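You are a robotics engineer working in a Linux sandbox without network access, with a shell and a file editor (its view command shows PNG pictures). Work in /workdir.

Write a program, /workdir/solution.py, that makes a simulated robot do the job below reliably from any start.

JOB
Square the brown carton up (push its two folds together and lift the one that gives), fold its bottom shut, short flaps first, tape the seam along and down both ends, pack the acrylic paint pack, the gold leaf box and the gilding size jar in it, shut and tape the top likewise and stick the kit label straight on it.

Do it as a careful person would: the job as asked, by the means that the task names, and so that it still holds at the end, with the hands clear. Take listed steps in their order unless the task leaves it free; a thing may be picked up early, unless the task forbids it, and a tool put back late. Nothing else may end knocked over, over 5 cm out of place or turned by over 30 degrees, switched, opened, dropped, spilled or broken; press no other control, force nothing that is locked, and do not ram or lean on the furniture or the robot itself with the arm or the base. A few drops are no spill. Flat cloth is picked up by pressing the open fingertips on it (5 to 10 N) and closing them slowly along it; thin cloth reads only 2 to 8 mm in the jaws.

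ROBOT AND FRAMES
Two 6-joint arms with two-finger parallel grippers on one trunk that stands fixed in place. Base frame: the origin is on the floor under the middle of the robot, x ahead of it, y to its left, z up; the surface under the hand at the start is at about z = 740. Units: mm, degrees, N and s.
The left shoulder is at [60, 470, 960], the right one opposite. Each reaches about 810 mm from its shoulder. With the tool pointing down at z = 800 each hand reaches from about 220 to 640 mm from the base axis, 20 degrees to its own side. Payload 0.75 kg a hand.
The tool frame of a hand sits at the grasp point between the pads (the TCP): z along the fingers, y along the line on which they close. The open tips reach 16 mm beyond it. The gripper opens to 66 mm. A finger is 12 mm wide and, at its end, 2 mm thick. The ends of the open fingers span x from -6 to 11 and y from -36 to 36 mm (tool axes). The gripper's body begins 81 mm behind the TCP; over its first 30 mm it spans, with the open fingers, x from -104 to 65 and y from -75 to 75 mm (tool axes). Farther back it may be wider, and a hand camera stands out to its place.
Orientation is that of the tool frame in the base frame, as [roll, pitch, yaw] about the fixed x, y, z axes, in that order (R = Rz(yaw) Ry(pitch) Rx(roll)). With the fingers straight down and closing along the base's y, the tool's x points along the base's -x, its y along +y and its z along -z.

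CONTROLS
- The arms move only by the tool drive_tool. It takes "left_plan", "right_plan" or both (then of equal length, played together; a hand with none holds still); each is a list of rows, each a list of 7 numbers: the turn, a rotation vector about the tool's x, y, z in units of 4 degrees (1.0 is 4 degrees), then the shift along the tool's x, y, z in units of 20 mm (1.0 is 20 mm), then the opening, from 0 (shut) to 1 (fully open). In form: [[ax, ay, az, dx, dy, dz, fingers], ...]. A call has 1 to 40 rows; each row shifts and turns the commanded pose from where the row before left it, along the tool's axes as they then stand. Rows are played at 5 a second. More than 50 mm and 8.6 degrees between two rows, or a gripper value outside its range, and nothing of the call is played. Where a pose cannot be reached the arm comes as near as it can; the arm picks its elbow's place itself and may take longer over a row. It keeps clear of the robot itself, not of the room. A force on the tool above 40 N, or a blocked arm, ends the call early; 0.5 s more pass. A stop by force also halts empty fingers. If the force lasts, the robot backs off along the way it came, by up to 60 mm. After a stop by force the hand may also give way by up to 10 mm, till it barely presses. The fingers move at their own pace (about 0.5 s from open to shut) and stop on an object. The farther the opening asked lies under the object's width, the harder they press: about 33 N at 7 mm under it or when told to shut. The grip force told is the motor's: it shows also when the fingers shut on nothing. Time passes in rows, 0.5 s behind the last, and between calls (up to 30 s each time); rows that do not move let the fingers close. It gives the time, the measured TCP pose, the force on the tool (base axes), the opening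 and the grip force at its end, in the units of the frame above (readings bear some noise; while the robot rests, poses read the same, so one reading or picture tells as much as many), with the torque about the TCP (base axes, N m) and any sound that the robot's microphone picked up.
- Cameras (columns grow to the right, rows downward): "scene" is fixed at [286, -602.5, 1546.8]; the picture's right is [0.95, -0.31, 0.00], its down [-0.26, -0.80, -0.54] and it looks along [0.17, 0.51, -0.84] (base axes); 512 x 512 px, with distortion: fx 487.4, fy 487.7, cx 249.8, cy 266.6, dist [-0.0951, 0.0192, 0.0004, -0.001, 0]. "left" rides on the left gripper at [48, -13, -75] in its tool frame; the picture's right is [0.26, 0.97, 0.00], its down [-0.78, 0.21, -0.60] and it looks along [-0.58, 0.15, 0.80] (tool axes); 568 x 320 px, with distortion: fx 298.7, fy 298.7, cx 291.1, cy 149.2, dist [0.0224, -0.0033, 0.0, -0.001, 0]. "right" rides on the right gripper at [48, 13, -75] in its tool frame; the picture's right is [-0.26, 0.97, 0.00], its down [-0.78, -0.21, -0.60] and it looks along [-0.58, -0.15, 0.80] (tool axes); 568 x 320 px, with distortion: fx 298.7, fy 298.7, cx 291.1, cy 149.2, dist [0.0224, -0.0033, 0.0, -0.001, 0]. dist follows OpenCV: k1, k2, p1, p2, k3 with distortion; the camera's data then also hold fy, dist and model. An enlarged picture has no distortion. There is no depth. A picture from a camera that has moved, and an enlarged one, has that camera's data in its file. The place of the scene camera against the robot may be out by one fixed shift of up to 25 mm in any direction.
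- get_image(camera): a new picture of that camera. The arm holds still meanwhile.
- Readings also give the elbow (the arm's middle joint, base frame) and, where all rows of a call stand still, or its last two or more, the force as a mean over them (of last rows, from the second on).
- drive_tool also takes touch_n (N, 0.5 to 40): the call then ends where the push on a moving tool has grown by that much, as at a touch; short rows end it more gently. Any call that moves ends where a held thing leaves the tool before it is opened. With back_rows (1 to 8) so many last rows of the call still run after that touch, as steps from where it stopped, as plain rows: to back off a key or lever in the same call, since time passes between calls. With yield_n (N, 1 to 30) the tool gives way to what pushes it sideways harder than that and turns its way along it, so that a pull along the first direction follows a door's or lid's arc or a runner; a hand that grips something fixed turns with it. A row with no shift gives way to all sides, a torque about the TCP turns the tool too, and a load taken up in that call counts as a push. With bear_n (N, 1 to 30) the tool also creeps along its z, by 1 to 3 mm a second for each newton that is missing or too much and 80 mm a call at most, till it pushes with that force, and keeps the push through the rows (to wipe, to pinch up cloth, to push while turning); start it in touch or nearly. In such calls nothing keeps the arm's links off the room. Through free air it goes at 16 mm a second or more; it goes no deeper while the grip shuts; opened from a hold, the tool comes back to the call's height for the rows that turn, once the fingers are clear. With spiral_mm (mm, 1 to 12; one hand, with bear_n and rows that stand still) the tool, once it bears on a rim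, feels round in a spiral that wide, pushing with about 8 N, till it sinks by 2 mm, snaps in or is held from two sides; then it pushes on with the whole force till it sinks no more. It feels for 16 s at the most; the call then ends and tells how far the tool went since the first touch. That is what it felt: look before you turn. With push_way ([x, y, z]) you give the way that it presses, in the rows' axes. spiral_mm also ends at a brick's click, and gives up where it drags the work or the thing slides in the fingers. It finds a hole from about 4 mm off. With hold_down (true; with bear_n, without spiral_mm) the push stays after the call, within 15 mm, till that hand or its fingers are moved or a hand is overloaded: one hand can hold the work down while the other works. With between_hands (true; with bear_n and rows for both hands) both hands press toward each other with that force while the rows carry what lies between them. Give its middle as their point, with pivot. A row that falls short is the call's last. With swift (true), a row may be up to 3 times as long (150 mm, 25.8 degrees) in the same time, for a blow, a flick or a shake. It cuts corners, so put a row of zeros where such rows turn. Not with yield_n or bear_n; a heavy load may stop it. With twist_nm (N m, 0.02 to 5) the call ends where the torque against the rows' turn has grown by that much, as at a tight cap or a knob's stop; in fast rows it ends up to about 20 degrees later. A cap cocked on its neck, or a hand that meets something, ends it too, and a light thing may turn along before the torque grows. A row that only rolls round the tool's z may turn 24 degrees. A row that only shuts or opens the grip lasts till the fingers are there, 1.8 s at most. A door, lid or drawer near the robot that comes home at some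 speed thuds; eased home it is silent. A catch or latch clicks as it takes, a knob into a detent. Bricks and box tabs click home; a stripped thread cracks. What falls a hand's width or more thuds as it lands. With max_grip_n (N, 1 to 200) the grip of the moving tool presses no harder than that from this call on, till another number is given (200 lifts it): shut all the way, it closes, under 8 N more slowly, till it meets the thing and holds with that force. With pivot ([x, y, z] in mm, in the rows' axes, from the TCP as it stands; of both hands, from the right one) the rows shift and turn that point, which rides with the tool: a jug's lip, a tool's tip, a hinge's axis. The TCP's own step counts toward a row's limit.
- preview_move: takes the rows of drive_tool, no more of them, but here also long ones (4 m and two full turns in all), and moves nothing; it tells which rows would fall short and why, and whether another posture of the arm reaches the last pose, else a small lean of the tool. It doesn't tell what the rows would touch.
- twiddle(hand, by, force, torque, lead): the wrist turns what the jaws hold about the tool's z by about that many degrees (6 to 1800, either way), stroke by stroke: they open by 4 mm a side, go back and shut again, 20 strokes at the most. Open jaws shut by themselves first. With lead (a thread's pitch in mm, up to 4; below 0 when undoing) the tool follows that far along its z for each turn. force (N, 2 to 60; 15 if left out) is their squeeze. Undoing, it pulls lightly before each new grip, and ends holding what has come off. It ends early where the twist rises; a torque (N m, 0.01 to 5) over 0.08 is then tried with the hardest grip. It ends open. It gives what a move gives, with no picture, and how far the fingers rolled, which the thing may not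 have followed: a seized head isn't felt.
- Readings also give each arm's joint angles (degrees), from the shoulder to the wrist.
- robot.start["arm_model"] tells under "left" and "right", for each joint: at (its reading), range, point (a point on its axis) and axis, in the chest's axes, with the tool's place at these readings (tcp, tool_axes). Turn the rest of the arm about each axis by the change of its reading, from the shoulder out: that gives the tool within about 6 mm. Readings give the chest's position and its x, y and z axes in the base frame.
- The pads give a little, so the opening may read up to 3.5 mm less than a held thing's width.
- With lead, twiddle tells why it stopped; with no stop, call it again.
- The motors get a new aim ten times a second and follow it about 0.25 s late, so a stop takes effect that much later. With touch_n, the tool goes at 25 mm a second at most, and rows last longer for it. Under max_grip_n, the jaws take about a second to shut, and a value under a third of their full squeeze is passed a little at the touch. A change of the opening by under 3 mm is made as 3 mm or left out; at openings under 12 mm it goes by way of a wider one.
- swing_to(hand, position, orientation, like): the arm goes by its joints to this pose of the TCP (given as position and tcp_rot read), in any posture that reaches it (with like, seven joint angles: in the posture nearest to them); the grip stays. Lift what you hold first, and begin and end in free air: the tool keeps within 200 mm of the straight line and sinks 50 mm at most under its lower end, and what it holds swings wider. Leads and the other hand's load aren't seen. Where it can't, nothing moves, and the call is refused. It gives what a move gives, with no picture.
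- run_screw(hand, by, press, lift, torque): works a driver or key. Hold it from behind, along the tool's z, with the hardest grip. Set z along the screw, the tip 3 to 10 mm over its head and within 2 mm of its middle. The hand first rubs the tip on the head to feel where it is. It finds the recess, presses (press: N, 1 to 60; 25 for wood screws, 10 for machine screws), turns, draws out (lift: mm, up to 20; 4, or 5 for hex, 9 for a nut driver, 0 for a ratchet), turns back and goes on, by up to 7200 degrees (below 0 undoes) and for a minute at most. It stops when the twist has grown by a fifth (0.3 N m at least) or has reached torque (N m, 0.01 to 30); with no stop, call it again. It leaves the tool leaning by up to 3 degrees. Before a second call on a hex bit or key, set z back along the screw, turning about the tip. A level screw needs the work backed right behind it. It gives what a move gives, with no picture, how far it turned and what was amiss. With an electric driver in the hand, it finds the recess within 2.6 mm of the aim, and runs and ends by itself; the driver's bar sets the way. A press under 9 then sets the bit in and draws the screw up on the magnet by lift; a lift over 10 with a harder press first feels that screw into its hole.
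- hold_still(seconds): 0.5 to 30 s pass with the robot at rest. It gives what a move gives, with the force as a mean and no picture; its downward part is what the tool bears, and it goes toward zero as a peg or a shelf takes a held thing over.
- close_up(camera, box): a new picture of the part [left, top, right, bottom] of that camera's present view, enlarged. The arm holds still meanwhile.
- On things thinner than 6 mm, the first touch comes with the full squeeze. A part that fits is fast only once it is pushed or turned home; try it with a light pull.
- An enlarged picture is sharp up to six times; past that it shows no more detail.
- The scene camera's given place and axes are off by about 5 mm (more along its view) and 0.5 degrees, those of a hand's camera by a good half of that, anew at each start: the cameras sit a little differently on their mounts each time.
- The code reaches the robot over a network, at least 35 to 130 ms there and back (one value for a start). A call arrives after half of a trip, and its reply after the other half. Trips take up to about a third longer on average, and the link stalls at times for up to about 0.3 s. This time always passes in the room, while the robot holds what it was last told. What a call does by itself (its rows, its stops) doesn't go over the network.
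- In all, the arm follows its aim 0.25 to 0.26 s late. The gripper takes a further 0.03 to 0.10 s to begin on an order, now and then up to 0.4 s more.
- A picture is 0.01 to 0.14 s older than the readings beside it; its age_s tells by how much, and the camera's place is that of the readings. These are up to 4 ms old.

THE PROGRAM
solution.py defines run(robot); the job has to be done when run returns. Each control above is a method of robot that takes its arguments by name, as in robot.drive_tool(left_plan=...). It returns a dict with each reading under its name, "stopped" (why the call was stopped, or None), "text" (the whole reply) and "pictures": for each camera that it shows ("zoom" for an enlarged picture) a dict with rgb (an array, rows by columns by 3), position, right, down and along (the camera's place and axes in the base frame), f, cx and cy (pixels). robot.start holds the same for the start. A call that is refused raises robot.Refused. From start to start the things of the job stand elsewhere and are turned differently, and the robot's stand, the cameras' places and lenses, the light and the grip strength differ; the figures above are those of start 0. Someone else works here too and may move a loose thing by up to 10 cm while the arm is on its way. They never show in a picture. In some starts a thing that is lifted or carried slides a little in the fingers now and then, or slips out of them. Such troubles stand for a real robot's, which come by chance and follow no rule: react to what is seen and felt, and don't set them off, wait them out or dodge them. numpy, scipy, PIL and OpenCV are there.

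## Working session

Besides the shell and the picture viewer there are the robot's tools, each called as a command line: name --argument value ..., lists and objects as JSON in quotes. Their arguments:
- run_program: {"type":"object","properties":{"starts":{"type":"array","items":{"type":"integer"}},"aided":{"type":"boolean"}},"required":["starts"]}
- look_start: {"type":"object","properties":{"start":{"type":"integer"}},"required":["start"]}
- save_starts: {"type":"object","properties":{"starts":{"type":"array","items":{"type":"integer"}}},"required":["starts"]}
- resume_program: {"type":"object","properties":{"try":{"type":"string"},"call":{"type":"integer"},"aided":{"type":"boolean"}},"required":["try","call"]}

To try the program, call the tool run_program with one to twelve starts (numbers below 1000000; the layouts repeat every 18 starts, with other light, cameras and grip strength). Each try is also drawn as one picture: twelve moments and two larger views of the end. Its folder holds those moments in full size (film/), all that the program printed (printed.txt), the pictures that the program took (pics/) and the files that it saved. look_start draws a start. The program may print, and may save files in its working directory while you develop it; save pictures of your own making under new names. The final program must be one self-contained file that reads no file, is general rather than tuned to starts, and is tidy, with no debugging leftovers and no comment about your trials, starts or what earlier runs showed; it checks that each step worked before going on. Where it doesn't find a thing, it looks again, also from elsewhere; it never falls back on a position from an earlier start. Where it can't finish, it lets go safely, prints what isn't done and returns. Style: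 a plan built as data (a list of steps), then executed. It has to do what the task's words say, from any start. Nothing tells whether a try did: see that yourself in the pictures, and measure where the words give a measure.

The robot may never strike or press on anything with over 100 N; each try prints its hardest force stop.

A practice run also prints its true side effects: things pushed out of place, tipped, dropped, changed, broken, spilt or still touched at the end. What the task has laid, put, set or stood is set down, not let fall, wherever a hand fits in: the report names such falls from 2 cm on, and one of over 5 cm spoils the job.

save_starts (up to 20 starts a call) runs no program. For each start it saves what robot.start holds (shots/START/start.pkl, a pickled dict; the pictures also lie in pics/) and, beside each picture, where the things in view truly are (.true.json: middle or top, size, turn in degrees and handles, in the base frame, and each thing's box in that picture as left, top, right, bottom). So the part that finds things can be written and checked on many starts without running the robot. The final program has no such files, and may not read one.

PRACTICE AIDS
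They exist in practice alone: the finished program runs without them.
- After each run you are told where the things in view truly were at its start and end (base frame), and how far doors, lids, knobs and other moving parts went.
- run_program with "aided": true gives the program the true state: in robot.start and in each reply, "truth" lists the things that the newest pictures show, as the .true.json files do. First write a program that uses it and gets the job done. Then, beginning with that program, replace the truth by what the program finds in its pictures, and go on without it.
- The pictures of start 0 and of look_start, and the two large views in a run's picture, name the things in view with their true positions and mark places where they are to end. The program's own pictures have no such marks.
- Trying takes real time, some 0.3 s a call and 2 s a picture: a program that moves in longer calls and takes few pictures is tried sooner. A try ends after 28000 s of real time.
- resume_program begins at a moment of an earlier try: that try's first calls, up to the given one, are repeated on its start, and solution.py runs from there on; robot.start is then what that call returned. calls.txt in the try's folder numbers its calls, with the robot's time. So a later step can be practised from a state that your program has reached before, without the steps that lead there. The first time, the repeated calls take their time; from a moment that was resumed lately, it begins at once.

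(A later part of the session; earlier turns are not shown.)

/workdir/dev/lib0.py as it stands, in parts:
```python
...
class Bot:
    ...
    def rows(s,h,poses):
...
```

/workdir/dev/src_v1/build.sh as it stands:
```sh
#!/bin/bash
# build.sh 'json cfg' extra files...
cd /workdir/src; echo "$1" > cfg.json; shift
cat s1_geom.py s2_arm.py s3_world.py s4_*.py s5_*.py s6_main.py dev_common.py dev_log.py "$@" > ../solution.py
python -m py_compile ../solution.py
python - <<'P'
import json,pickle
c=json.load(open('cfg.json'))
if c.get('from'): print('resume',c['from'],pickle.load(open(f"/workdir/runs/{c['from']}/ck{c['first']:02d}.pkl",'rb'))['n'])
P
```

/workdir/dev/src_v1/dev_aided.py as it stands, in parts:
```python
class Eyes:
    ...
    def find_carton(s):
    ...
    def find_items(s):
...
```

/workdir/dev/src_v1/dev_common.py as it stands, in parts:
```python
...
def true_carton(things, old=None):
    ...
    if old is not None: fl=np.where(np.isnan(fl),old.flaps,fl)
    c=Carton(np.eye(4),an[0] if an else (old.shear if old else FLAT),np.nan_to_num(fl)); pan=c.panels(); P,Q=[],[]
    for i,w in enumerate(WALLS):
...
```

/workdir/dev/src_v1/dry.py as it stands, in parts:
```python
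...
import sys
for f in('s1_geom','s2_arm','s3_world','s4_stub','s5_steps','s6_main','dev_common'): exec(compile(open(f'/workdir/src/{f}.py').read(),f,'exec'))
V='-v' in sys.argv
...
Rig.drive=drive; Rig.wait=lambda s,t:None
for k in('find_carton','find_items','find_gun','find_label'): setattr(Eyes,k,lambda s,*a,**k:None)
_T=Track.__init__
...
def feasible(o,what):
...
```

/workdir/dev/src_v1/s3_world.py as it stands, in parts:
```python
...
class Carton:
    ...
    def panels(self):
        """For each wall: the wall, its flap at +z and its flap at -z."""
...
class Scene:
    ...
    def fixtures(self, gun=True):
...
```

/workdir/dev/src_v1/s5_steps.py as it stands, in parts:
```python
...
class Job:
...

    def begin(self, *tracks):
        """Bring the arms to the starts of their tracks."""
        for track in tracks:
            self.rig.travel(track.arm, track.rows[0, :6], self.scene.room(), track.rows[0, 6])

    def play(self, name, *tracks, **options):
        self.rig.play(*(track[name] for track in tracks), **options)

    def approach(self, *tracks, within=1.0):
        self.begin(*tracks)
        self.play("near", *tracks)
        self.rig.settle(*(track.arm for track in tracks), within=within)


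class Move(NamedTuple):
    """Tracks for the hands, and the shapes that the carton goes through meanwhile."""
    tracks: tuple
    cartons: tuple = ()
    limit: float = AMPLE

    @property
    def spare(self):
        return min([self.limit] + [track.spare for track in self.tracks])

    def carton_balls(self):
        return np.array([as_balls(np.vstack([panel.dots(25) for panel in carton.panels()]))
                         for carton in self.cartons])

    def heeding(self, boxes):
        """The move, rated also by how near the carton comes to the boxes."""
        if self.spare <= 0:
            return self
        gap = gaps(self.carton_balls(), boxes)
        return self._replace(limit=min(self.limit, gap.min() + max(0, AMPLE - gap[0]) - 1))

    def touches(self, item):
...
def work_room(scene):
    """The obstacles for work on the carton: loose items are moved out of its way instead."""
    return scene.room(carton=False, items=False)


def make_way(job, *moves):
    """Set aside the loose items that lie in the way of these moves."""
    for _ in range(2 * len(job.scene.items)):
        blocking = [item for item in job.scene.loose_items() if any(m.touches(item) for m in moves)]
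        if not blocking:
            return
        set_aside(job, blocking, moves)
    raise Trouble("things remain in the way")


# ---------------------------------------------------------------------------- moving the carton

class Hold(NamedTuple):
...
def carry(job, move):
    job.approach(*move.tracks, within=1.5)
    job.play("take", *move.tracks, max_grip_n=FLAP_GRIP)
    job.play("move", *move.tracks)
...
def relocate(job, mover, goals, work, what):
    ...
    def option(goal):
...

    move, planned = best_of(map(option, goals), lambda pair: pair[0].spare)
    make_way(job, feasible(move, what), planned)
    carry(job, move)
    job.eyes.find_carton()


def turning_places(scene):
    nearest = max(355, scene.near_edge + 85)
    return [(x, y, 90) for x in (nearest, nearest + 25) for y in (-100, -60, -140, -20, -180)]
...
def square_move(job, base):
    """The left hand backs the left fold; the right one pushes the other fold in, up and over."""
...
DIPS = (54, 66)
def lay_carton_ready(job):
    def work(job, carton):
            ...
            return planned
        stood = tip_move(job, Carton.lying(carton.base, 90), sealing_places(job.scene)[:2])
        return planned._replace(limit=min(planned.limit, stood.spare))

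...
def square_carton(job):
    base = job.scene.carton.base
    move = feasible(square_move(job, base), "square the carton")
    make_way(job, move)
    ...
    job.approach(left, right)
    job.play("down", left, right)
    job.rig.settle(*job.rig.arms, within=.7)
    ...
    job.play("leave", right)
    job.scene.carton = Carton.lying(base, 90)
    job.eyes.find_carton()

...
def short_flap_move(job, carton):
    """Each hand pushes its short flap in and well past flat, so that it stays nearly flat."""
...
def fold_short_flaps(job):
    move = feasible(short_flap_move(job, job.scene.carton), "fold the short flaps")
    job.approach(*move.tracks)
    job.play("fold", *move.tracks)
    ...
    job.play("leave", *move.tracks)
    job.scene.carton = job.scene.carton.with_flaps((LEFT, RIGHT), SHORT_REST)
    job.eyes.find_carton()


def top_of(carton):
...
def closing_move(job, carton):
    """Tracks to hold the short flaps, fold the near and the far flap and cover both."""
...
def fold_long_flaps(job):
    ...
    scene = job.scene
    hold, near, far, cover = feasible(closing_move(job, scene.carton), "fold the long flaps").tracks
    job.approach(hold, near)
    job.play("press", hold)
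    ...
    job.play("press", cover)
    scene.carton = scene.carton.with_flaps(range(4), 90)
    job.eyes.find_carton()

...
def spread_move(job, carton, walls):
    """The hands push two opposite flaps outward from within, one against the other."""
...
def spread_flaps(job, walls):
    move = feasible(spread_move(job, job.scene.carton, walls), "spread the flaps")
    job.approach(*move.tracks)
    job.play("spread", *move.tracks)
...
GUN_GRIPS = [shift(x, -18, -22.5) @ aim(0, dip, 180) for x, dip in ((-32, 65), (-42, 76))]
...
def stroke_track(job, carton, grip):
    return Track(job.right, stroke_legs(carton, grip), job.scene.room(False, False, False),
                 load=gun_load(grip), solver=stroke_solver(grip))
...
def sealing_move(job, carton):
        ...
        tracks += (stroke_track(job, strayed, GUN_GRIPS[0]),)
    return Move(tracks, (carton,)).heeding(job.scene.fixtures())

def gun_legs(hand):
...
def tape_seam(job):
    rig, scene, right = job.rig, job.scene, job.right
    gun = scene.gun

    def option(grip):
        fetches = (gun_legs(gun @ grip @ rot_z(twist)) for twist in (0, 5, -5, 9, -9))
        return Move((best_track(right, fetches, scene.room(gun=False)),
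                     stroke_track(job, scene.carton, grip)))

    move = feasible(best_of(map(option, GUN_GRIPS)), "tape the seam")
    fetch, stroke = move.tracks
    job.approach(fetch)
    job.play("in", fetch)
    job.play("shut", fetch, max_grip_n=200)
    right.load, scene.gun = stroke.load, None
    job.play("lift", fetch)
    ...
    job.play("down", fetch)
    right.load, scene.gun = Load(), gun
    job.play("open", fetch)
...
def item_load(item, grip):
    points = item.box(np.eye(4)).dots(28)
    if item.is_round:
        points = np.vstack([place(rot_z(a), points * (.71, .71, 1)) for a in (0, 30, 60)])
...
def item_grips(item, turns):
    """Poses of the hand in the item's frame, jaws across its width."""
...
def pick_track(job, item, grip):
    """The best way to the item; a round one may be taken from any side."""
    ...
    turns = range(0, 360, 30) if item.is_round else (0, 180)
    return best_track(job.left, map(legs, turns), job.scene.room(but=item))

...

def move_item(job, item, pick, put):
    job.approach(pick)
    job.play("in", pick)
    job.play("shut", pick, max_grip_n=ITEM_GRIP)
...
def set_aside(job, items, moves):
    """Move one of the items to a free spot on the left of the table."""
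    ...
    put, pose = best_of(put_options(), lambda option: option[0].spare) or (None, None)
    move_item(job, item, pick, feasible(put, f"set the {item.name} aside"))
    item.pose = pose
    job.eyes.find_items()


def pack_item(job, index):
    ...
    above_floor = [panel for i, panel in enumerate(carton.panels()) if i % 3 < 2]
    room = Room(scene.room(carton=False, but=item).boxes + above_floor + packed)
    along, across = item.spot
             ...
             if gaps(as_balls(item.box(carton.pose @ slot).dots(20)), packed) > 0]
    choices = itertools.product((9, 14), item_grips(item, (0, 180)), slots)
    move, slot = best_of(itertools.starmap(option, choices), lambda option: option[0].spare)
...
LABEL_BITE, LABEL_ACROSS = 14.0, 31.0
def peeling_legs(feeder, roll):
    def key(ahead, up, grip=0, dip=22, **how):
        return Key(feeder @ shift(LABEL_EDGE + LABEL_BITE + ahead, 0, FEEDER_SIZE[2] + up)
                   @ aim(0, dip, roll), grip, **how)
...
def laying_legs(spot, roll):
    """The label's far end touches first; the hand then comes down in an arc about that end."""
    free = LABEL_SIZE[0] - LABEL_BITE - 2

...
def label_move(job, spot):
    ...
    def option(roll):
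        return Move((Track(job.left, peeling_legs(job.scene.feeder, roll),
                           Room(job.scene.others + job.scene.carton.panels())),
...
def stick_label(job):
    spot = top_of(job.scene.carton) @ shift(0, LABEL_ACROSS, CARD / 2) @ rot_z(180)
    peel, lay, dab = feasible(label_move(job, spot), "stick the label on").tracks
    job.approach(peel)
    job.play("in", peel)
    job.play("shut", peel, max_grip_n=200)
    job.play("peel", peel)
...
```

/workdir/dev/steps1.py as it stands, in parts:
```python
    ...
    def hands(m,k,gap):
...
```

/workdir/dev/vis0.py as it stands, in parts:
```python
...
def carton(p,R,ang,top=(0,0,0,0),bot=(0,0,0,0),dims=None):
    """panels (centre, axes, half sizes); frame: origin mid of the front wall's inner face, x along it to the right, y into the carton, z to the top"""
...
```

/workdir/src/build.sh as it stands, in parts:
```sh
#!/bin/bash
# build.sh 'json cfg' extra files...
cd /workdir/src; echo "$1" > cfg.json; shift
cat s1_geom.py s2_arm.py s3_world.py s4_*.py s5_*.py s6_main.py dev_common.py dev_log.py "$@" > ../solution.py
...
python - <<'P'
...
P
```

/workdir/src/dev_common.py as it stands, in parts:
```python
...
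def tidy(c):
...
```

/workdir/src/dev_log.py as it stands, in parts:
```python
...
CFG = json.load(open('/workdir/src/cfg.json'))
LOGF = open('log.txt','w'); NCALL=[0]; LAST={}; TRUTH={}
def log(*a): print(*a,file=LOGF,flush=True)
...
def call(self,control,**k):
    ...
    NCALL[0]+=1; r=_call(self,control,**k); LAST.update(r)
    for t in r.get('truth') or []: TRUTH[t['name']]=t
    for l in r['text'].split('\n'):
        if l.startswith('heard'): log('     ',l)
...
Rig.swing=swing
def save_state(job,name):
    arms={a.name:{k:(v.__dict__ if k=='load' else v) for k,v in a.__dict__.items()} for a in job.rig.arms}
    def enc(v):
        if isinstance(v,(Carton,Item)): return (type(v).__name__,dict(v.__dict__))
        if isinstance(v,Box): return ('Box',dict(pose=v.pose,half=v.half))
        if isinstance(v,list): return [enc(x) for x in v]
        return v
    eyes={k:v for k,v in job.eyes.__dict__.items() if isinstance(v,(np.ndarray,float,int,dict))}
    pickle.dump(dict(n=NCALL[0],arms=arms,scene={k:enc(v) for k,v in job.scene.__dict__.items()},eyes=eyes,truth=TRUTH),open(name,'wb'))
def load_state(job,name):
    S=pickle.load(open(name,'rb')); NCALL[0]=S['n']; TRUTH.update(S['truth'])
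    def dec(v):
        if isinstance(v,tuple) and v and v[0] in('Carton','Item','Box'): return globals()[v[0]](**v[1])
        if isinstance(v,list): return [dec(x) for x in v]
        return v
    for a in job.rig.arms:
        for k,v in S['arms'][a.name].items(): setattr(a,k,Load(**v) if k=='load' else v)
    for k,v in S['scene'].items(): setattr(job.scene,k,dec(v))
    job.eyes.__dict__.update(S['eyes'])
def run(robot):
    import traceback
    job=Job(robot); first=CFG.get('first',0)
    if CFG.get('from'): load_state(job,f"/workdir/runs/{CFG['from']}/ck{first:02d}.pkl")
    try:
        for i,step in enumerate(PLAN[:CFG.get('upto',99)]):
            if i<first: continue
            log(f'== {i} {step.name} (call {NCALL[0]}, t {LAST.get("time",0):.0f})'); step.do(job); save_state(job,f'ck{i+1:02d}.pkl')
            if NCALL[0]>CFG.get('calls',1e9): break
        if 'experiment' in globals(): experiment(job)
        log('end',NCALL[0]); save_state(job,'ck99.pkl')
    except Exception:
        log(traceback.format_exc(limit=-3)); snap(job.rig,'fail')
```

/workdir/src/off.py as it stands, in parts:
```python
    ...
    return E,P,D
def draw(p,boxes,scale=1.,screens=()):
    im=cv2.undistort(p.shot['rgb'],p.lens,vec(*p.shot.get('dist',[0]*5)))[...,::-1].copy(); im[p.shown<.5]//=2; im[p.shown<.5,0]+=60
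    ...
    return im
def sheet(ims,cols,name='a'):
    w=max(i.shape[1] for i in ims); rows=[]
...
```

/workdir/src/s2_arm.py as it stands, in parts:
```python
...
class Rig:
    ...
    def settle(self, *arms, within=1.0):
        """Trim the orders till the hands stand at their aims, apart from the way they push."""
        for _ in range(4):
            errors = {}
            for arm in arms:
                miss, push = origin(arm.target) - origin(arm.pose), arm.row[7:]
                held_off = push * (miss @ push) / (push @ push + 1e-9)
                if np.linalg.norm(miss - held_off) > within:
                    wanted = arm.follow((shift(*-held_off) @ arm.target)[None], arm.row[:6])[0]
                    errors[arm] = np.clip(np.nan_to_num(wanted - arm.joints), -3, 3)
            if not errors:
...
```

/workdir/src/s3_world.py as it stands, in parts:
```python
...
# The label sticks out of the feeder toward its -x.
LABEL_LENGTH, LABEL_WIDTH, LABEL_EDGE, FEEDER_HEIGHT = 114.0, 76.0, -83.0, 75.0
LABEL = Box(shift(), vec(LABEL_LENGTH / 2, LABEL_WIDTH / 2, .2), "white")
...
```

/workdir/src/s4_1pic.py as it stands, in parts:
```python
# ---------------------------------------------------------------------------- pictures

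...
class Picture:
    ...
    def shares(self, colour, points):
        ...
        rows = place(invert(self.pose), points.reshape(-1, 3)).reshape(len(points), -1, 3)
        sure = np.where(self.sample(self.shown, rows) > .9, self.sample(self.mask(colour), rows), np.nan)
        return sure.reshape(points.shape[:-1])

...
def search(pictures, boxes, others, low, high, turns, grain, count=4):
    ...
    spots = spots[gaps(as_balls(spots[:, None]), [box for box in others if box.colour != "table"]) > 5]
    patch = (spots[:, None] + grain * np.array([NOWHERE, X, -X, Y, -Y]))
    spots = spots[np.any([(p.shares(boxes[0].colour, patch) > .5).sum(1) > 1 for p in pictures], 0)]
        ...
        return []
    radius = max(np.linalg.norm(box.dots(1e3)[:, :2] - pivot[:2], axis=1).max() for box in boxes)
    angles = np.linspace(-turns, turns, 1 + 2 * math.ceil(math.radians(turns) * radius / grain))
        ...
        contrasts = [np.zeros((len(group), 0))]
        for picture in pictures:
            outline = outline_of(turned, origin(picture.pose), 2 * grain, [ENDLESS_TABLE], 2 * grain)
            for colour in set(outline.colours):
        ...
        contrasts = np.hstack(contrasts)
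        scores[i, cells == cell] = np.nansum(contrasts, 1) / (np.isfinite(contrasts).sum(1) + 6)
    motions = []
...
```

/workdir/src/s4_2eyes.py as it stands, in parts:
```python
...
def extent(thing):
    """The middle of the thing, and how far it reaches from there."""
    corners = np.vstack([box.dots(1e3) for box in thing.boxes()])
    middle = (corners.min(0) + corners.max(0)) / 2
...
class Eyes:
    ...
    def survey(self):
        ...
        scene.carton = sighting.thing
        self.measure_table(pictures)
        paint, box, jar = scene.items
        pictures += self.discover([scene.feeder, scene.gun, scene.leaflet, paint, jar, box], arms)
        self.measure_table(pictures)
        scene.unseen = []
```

View /workdir/v/a.jpg

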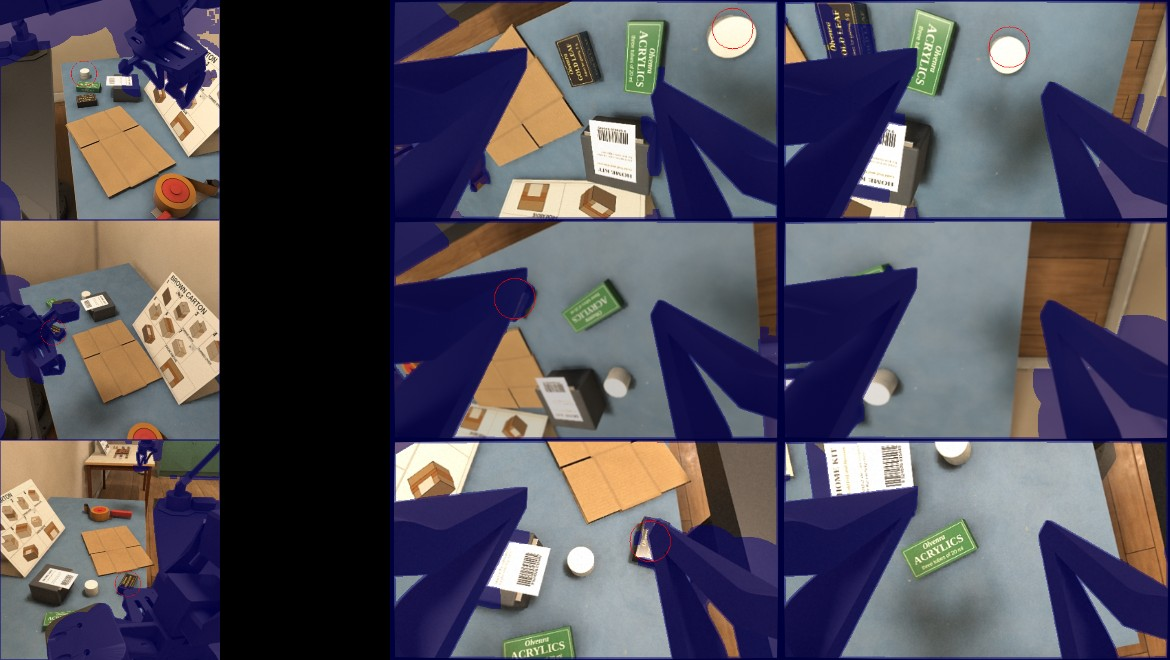

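```bash
cd /workdir/src; export OMP_NUM_THREADS=1 OPENBLAS_NUM_THREADS=1; cat > /tmp/ed.py <<'E'
def sub(f,a,b,n=1):
    s=open('/workdir/src/'+f).read(); assert s.count(a)>=1,(f,a); open('/workdir/src/'+f,'w').write(s.replace(a,b) if n==0 else s.replace(a,b,n))
def between(f,a,b,new):
    s=open('/workdir/src/'+f).read(); i=s.index(a); j=s.index(b,i) if b else len(s); open('/workdir/src/'+f,'w').write(s[:i]+new+s[j:])
E
python - <<'E'
exec(open('/tmp/ed.py').read())
f='s4_1pic.py'
between(f,'    patch = (spots','    radius = max','''    patches = spots[:, None] + grain * np.array([NOWHERE, X, -X, Y, -Y])
    shares = np.array([picture.shares(boxes[0].colour, patches) for picture in pictures])
    visible = np.isfinite(shares).any(-1)
    likely = ((shares > .5).sum(-1) > 1).sum(0) > visible.sum(0) * .5
    spots, visible = spots[likely], visible[:, likely]
    if not len(spots):
        return []
''')
sub(f,'''        for picture in pictures:
            outline = outline_of(turned''','''        for picture in itertools.compress(pictures, visible[:, cells == cell].any(1)):
            outline = outline_of(turned''')
sub(f,'(np.isfinite(contrasts).sum(1) + 6)','(np.isfinite(contrasts).sum(1) + 15)')
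sub(f,'''        sure = np.where(self.sample(self.shown, rows) > .9, self.sample(self.mask(colour), rows), np.nan)
''','''        shown = (self.sample(self.shown, rows) > .9) & (rows[..., 2] > 20)
        sure = np.where(shown, self.sample(self.mask(colour), rows), np.nan)
''')
f='s4_2eyes.py'
sub(f,'''        self.measure_table(pictures)
        paint, box, jar = scene.items
        pictures += self.discover([scene.feeder, scene.gun, scene.leaflet, paint, jar, box], arms)
        self.measure_table(pictures)
''','''        paint, box, jar = scene.items
        things = [scene.feeder, scene.gun, scene.leaflet, paint, jar, box]
        self.measure_table(pictures + self.discover(things, arms, pictures[::3]))
''')
f='s5_steps.py'
sub(f,'.panels()','.boxes()',0)
between(f,'    def begin(self','class Move','''    def begin(self, *tracks):
        """Bring the arms to the starts of their tracks."""
        for track in tracks:
            self.rig.travel(track.arm, track.rows[0, :6], self.scene.room(), track.rows[0, 6])

    def play(self, name, *tracks, **options):
        self.rig.play(*(track[name] for track in tracks), **options)

    def close_in(self, *tracks, within=1.0):
        self.play("near", *tracks)
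        self.rig.settle(*(track.arm for track in tracks), within=within)

    def approach(self, *tracks):
        self.begin(*tracks)
        self.close_in(*tracks)

    def ready(self, thing, plan, what, hands=2):
        """Plan a move, clear its way and bring the hands of its first tracks to their starts; all
        over again if the thing then turns out to be elsewhere."""
        for _ in range(5):
            move = feasible(plan(), what)
            if move.cartons and make_way(self, move):
                continue
            tracks = move.tracks[:hands]
            idle = self.rig.other(tracks[0].arm)
            if ball_gaps(tracks[0].balls(), idle.body()).min() < (40 if hands == 2 else 150):
                self.eyes.rest(idle, origin(thing.pose))
            self.begin(*tracks)
            if self.eyes.confirm(thing):
                return move
        raise Trouble(f"the {thing.name} does not stay in one place")


''')
sub(f,'return scene.room(carton=False, items=False)','return scene.room(scene.carton, *scene.items)')
between(f,'def make_way','# -------','''def make_way(job, *moves):
    """Set aside the loose items that lie in the way of these moves; tells if there were any."""
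    for count in range(2 * len(job.scene.items)):
        blocking = [item for item in job.scene.loose_items() if any(m.touches(item) for m in moves)]
        if not blocking:
            return count > 0
        set_aside(job, blocking, moves)
    raise Trouble("things remain in the way")


''')
sub(f,'''    job.approach(*move.tracks, within=1.5)
''','''    job.close_in(*move.tracks, within=1.5)
''')
between(f,'''    move, planned = best_of(map(option, goals)''','def turning_places','''    move, planned = best_of(map(option, goals), lambda pair: pair[0].spare)
    make_way(job, feasible(move, what), planned)
    goal = move.cartons[-1]
    carry(job, job.ready(job.scene.carton, lambda: mover(job, job.scene.carton, goal), what))
    job.eyes.find(job.scene.carton)


''')
between(f,'''    base = job.scene.carton.base
    move = feasible(square_move''','''    job.play("down", left, right)''','''    carton = job.scene.carton
    left, right = job.ready(carton, lambda: square_move(job, carton.base), "square the carton").tracks
    job.close_in(left, right)
''')
sub(f,'Carton.lying(base, 90)\n    job.eyes.find_carton()','Carton.lying(carton.base, 90)\n    job.eyes.find(job.scene.carton)')
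sub(f,'''    move = feasible(short_flap_move(job, job.scene.carton), "fold the short flaps")
    job.approach(*move.tracks)''','''    carton = job.scene.carton
    move = job.ready(carton, lambda: short_flap_move(job, carton), "fold the short flaps")
    job.close_in(*move.tracks)''')
sub(f,'''    hold, near, far, cover = feasible(closing_move(job, scene.carton), "fold the long flaps").tracks
    job.approach(hold, near)''','''    hold, near, far, cover = job.ready(
        scene.carton, lambda: closing_move(job, scene.carton), "fold the long flaps").tracks
    job.close_in(hold, near)''')
sub(f,'''range(4), 90)
    job.eyes.find_carton()''','''range(4), 90)
    job.eyes.find(scene.carton, arms=[job.right])''')
sub(f,'''    move = feasible(spread_move(job, job.scene.carton, walls), "spread the flaps")
    job.approach(*move.tracks)''','''    carton = job.scene.carton
    move = job.ready(carton, lambda: spread_move(job, carton, walls), "spread the flaps")
    job.close_in(*move.tracks)''')
sub(f,'job.scene.room(False, False, False)','job.scene.room(job.scene.carton, job.scene.gun, *job.scene.items)')
sub(f,'.heeding(job.scene.fixtures())','.heeding(job.scene.boxes(carton, *job.scene.items))')
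sub(f,'''    gun = scene.gun

''','''    gun = scene.gun

''')
sub(f,'gun_legs(gun @ grip','gun_legs(gun.pose @ grip')
sub(f,'scene.room(gun=False)','scene.room(gun)')
sub(f,'''    move = feasible(best_of(map(option, GUN_GRIPS)), "tape the seam")
    fetch, stroke = move.tracks
    job.approach(fetch)
''','''    for _ in range(4):
        fetch, stroke = feasible(best_of(map(option, GUN_GRIPS)), "tape the seam").tracks
        job.begin(fetch)
        if job.eyes.confirm(gun, [right]):
            break
    home = gun.pose
    job.close_in(fetch)
''')
sub(f,'right.load, scene.gun = stroke.load, None','right.load, gun.pose = stroke.load, None')
sub(f,'right.load, scene.gun = Load(), gun','right.load, gun.pose = Load(), home')
sub(f,'if item.is_round','if not item.turns',0)
sub(f,'job.scene.room(but=item)','job.scene.room(item)')
sub(f,'scene.room(but=item)','scene.room(item)')
sub(f,'scene.room(carton=False, but=item)','scene.room(carton, item)')
sub(f,'''def move_item(job, item, pick, put):
    job.approach(pick)
''','''def move_item(job, item, plan, what):
    pick, put = job.ready(item, plan, what, hands=1).tracks
    job.close_in(pick)
''')
sub(f,'''    move_item(job, item, pick, feasible(put, f"set the {item.name} aside"))
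    item.pose = pose
    job.eyes.find_items()''','''    feasible(put, f"set the {item.name} aside")
    move_item(job, item, lambda: Move((pick_track(job, item, grip), put)), f"pick up the {item.name}")
    item.pose = pose
    job.eyes.find(item, arms=[job.left])''')
between(f,'''    choices = itertools.product((9, 14)''','# -------','''    chosen = []

    def plan():
        choices = itertools.product((9, 14), item_grips(item, (0, 180)), slots)
        move, slot = best_of(itertools.starmap(option, choices), lambda option: option[0].spare)
        chosen.append(slot)
        return move

    job.eyes.rest(job.right, origin(carton.pose))
    move_item(job, item, plan, f"pack the {item.name}")
    item.slot = chosen[-1]
    job.eyes.find(carton)


''')
sub(f,'FEEDER_SIZE[2]','FEEDER_HEIGHT'); sub(f,'LABEL_SIZE[0]','LABEL_LENGTH',0)
sub(f,'peeling_legs(job.scene.feeder, roll)','peeling_legs(job.scene.feeder.pose, roll)')
sub(f,'Room(job.scene.others + job.scene.carton.boxes())','job.scene.room(job.scene.feeder)')
sub(f,'''    spot = top_of(job.scene.carton) @ shift(0, LABEL_ACROSS, CARD / 2) @ rot_z(180)
    peel, lay, dab = feasible(label_move(job, spot), "stick the label on").tracks
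    job.approach(peel)
''','''    spot = top_of(job.scene.carton) @ shift(0, LABEL_ACROSS, CARD / 2) @ rot_z(180)
    peel, lay, dab = job.ready(
        job.scene.feeder, lambda: label_move(job, spot), "stick the label on", hands=1).tracks
    job.close_in(peel)
''')
sub(f,'job.eyes.find_carton()','job.eyes.find(job.scene.carton)',0)

# dev tools
f='dev_log.py'
between(f,'def save_state','def run(robot)','''def enc(v):
    if isinstance(v,(Carton,Thing)): return ('@',type(v).__name__,{k:enc(x) for k,x in v.__dict__.items()})
    if isinstance(v,Box): return ('@','Box',v._asdict())
    if isinstance(v,list): return [enc(x) for x in v]
    return v
def dec(v):
    if isinstance(v,tuple) and v and isinstance(v[0],str) and v[0]=='@': return globals()[v[1]](**{k:dec(x) for k,x in v[2].items()})
    if isinstance(v,list): return [dec(x) for x in v]
    return v
def cameras(E): return [E.fixed,*E.hands.values()]
def state(job):
    arms={a.name:{k:(v.__dict__ if k=='load' else v) for k,v in a.__dict__.items()} for a in job.rig.arms}
    return dict(n=NCALL[0],arms=arms,scene={k:enc(v) for k,v in job.scene.__dict__.items()},cams=[(c.error,c.mount,c.table_tone) for c in cameras(job.eyes)],truth=TRUTH,gauge=GAUGE[0])
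def save_state(job,name): pickle.dump(state(job),open(name,'wb'))
def load_state(job,name):
    S=pickle.load(open(name,'rb')); NCALL[0]=S['n']; TRUTH.update(S['truth']); GAUGE[0]=S['gauge']
    for a in job.rig.arms:
        for k,v in S['arms'][a.name].items(): setattr(a,k,Load(**v) if k=='load' else v)
    for k,v in S['scene'].items(): setattr(job.scene,k,dec(v))
    for c,v in zip(cameras(job.eyes),S['cams']): c.error,c.mount,c.table_tone=v
GAUGE=[np.eye(4)]; FRESH={}
def versus(thing):
    if thing.pose is None: return 'none'
    if isinstance(thing,Carton):
        t=true_carton(FRESH.values())
        if t is None: return show(thing)
        t=t.at(GAUGE[0]@t.pose); return show(thing)+'\\n             true '+show(t)
    n={'tape gun':'red tape gun','label feeder':'kit label'}.get(thing.name,thing.name); c=origin(thing.boxes()[0].pose if n=='kit label' else thing.pose); s=f'{thing.name} {c[:2]} {heading(thing.pose):.0f}'
    t=FRESH.get(n)
    if t and n!='leaflet': s+=f" err {(c-place(GAUGE[0],t['centre']))[:2]} {wrap(heading(thing.pose)-t['yaw']-90*(n=='kit label')-heading(GAUGE[0]),180) if thing.turns else 0:.1f}"
    return s
FITS=[]; SHOTS=[]
_P=Picture.__init__
def _pinit(s,camera,shot,body):
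    _P(s,camera,shot,body); s.shot=shot; s.n=NCALL[0]
    if CFG.get('rec'): pickle.dump(dict(cam=camera.name,shot=shot,body=body,read=s.read),open(f'p{NCALL[0]:04d}.pkl','wb'))
Picture.__init__=_pinit
_refine=Eyes.refine
def refine(s,thing,pictures,*a,**k): r=_refine(s,thing,pictures,*a,**k); FITS.append((r,pictures,s.surroundings(thing))); return r
Eyes.refine=refine
def spy(name):
    old=getattr(Eyes,name)
    def new(s,thing,*a,**k):
        FITS.clear(); FRESH.clear(); n=NCALL[0]; r='raised'
        try: r=old(s,thing,*a,**k); return r
        finally:
            if FITS:
                last=[f for f in FITS if f[1] is FITS[-1][1]]; b=max(last,key=lambda f:f[0].fit.score); f=b[0].fit
                log(f'    {n:4d} {name} {r} [{f.matched}/{f.shown} d{f.doubt:.1f} n{len(FITS)} p{len(b[1])}]',versus(thing))
                cv2.imwrite(f'look_{n:04d}_{name}.jpg',strip([draw(p,b[0].thing.boxes(),b[2]) for p in b[1][-4:]]))
    setattr(Eyes,name,new)
spy('find'); spy('confirm')
_survey=Eyes.survey
def survey(s):
    _survey(s); FRESH.update(TRUTH); t=true_carton(TRUTH.values())
    if t: GAUGE[0]=s.scene.carton.pose@invert(tidy(t).pose)
    log('    edges',s.scene.near_edge,s.scene.left_edge,'gauge',place(GAUGE[0],(400,-100,740))-(400,-100,740),f'{heading(GAUGE[0]):.1f}','offs',*(a.offsets for a in s.rig.arms))
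    for th in s.scene.things(): log('      ',versus(th).split('\\n')[0])
Eyes.survey=survey
_cal=Eyes.calibrate
def calibrate(s,*a): r=_cal(s,*a); log('    calibrated',r.fit.matched,r.fit.shown,len(a[1])); return r
Eyes.calibrate=calibrate
''')
sub(f,"for t in r.get('truth') or []: TRUTH[t['name']]=t","for t in r.get('truth') or []:\n        if r.get('pictures'): TRUTH[t['name']]=FRESH[t['name']]=t")
sub(f,"""t {LAST.get("time",0):.0f})')""","""t {LAST.get("time",0):.0f}, real {time.time()-T0:.0f})')""")
sub(f,"LOGF = open","T0=time.time(); LOGF = open")
sub(f,"    job=Job(robot); first=CFG.get('first',0)\n","""    first=CFG.get('first',0)
    if CFG.get('from'): robot.start['pictures']=pickle.load(open(f"/workdir/runs/{CFG['from']}/start.pkl",'rb'))['pictures']
    pickle.dump(dict(robot.start),open('start.pkl','wb'))
    job=Job(robot)
""")
s=open('/workdir/src/dev_common.py').read()
s+='''
def draw(p,boxes,others,scale=1.):
    im=cv2.undistort(p.shot['rgb'],p.lens,vec(*p.shot.get('dist',[0]*5)))[...,::-1].copy(); im[p.shown<.5,0]=np.minimum(im[p.shown<.5,0],200)+40
    im=cv2.resize(im,None,fx=scale,fy=scale,interpolation=cv2.INTER_CUBIC)
    o=outline_of(boxes,origin(p.pose),4,others); pts=place(invert(p.pose),o.on(boxes)); n=o.normals@p.pose[:3,:3]
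    for c in set(o.colours):
        k=o.colours==c; off,found,vis=p.find_edges(c,pts[k],n[k],4)
        for uv,a,f,v in zip(p.pixels(pts[k]),off,found,vis):
            if v: cv2.circle(im,tuple((((uv+.5)*scale-.5)*16).round().astype(int).tolist()),24,(0,255,0) if f and abs(a)<3 else (0,255,255) if f else (0,0,255),-1,cv2.LINE_AA,4)
    return im
def strip(ims,h=320): return np.hstack([cv2.resize(i,(int(i.shape[1]*h/i.shape[0]),h),interpolation=cv2.INTER_AREA) for i in ims])
'''
open('/workdir/src/dev_common.py','w').write(s)
between('off.py','def draw','def sheet','')
f='dry.py'
sub(f,"'s4_stub'","'s4_1pic','s4_2eyes'")
sub(f,"for k in('find_carton','find_items','find_gun','find_label'): setattr(Eyes,k,lambda s,*a,**k:None)","for k in('find','confirm'): setattr(Eyes,k,lambda s,*a,**k:True)")
E
rm dev_stub.py dev_aided.py; grep -n "LOG\|DIPS" s5_steps.py; python dry.py 13 -v | cut -c1-250
```

```text
298:                               for dip in DIPS for roll in (-80, 100)), room)))
301:DIPS = (54, 66)
find the things                0.0s ly [ 410.  -200.   746.1] x [   0. -100.    0.] z [-100.   -0.    0.] sh 2 fl [0. 0.] []
lay the flat carton ready      15.5s ly [ 375.  -235.   746.1] x [   0. -100.    0.] z [-100.   -0.    0.] sh 2 fl [0. 0.] ['square the carton: 10', 'pick up the gold leaf box: 12', 'set the gold leaf box aside: 12', 'pick up the gold leaf box: 12', 
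square the carton up           0.2s ly [ 375.  -160.   818.5] x [   0. -100.    0.] z [-100.   -0.    0.] sh 90 fl [0. 0.] ['square the carton: 11']
stand it bottom up             5.7s up [ 365.  -130.   866.5] az 120.0 tilt 0 sh 90 fl [0. 0. 0. 0.] [0. 0. 0. 0.] ['turn the carton: 11', 'turn the carton: 12']
fold the short bottom flaps    0.1s up [ 365.  -130.   866.5] az 120.0 tilt 0 sh 90 fl [ 0. 76.  0. 76.] [0. 0. 0. 0.] ['fold the short flaps: 11']
fold the long bottom flaps     0.2s up [ 365.  -130.   866.5] az 120.0 tilt 0 sh 90 fl [90. 90. 90. 90.] [0. 0. 0. 0.] ['fold the long flaps: 12']
tape the bottom                1.1s up [ 365.  -130.   866.5] az 120.0 tilt 0 sh 90 fl [90. 90. 90. 90.] [0. 0. 0. 0.] ['tape the seam: 12', 'hold the carton: 12', 'lift the hand: 12']
lay it on its side             2.5s ly [355.  -20.  818.5] x [ -0. 100.  -0.] z [100.   0.   0.] sh 90 fl [90.  0.] ['turn the carton: 10', 'pick up the acrylic paint pack: 12', 'set the acrylic paint pack aside: 12', 'pick up the acrylic paint pack:
stand it top up                1.1s up [345.   10.  792.2] az 90.0 tilt 0 sh 90 fl [0. 0. 0. 0.] [90. 90. 90. 90.] ['turn the carton: 10', 'turn the carton: 10']
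spread the long flaps          0.2s up [345.   10.  792.2] az 90.0 tilt 0 sh 90 fl [-32.   0. -32.   0.] [90. 90. 90. 90.] ['spread the flaps: 12']
spread the short flaps         0.1s up [345.   10.  792.2] az 90.0 tilt 0 sh 90 fl [-32. -32. -32. -32.] [90. 90. 90. 90.] ['spread the flaps: 12']
pack the acrylic paint pack    0.8s up [345.   10.  792.2] az 90.0 tilt 0 sh 90 fl [-32. -32. -32. -32.] [90. 90. 90. 90.] ['pack the acrylic paint pack: 3 l:box[422  10 792]ball22@open']
pack the gold leaf box         0.9s up [345.   10.  792.2] az 90.0 tilt 0 sh 90 fl [-32. -32. -32. -32.] [90. 90. 90. 90.] ['pack the gold leaf box: 3 l:box[345  48 761]ball46@open']
pack the gilding size jar      0.4s up [345.   10.  792.2] az 90.0 tilt 0 sh 90 fl [-32. -32. -32. -32.] [90. 90. 90. 90.] ['pack the gilding size jar: 5 l:box[345  48 761]ball34@open']
draw it over for taping        0.4s up [ 365.  -130.   792.2] az 124.0 tilt 0 sh 90 fl [ -8. -32.  -8. -32.] [90. 90. 90. 90.] ['shut and tape the carton: 12', 'shut and tape the carton: 12']
fold the short top flaps       0.1s up [ 365.  -130.   792.2] az 124.0 tilt 0 sh 90 fl [-8. 76. -8. 76.] [90. 90. 90. 90.] ['fold the short flaps: 12']
fold the long top flaps        0.3s up [ 365.  -130.   792.2] az 124.0 tilt 0 sh 90 fl [90. 90. 90. 90.] [90. 90. 90. 90.] ['fold the long flaps: 12']
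tape the top                   0.9s up [ 365.  -130.   792.2] az 124.0 tilt 0 sh 90 fl [90. 90. 90. 90.] [90. 90. 90. 90.] ['tape the seam: 12', 'hold the carton: 12', 'lift the hand: 12']
stick the label on             0.2s up [ 365.  -130.   792.2] az 124.0 tilt 0 sh 90 fl [90. 90. 90. 90.] [90. 90. 90. 90.] ['stick the label on: 12']
13 ok 31s sim 830s arms 19 (tape the bottom) [(375, -160, -90)] []
```

```bash
cd /workdir/src; export OMP_NUM_THREADS=1 OPENBLAS_NUM_THREADS=1; python - <<'E'
exec(open('/tmp/ed.py').read())
sub('s5_steps.py','for dip in DIPS for','for dip in (54, 66) for'); sub('s5_steps.py','DIPS = (54, 66)\n\n\n','')
E
./build.sh '{"rec":1,"zoom_":0}'
```

```text
(no output)
```

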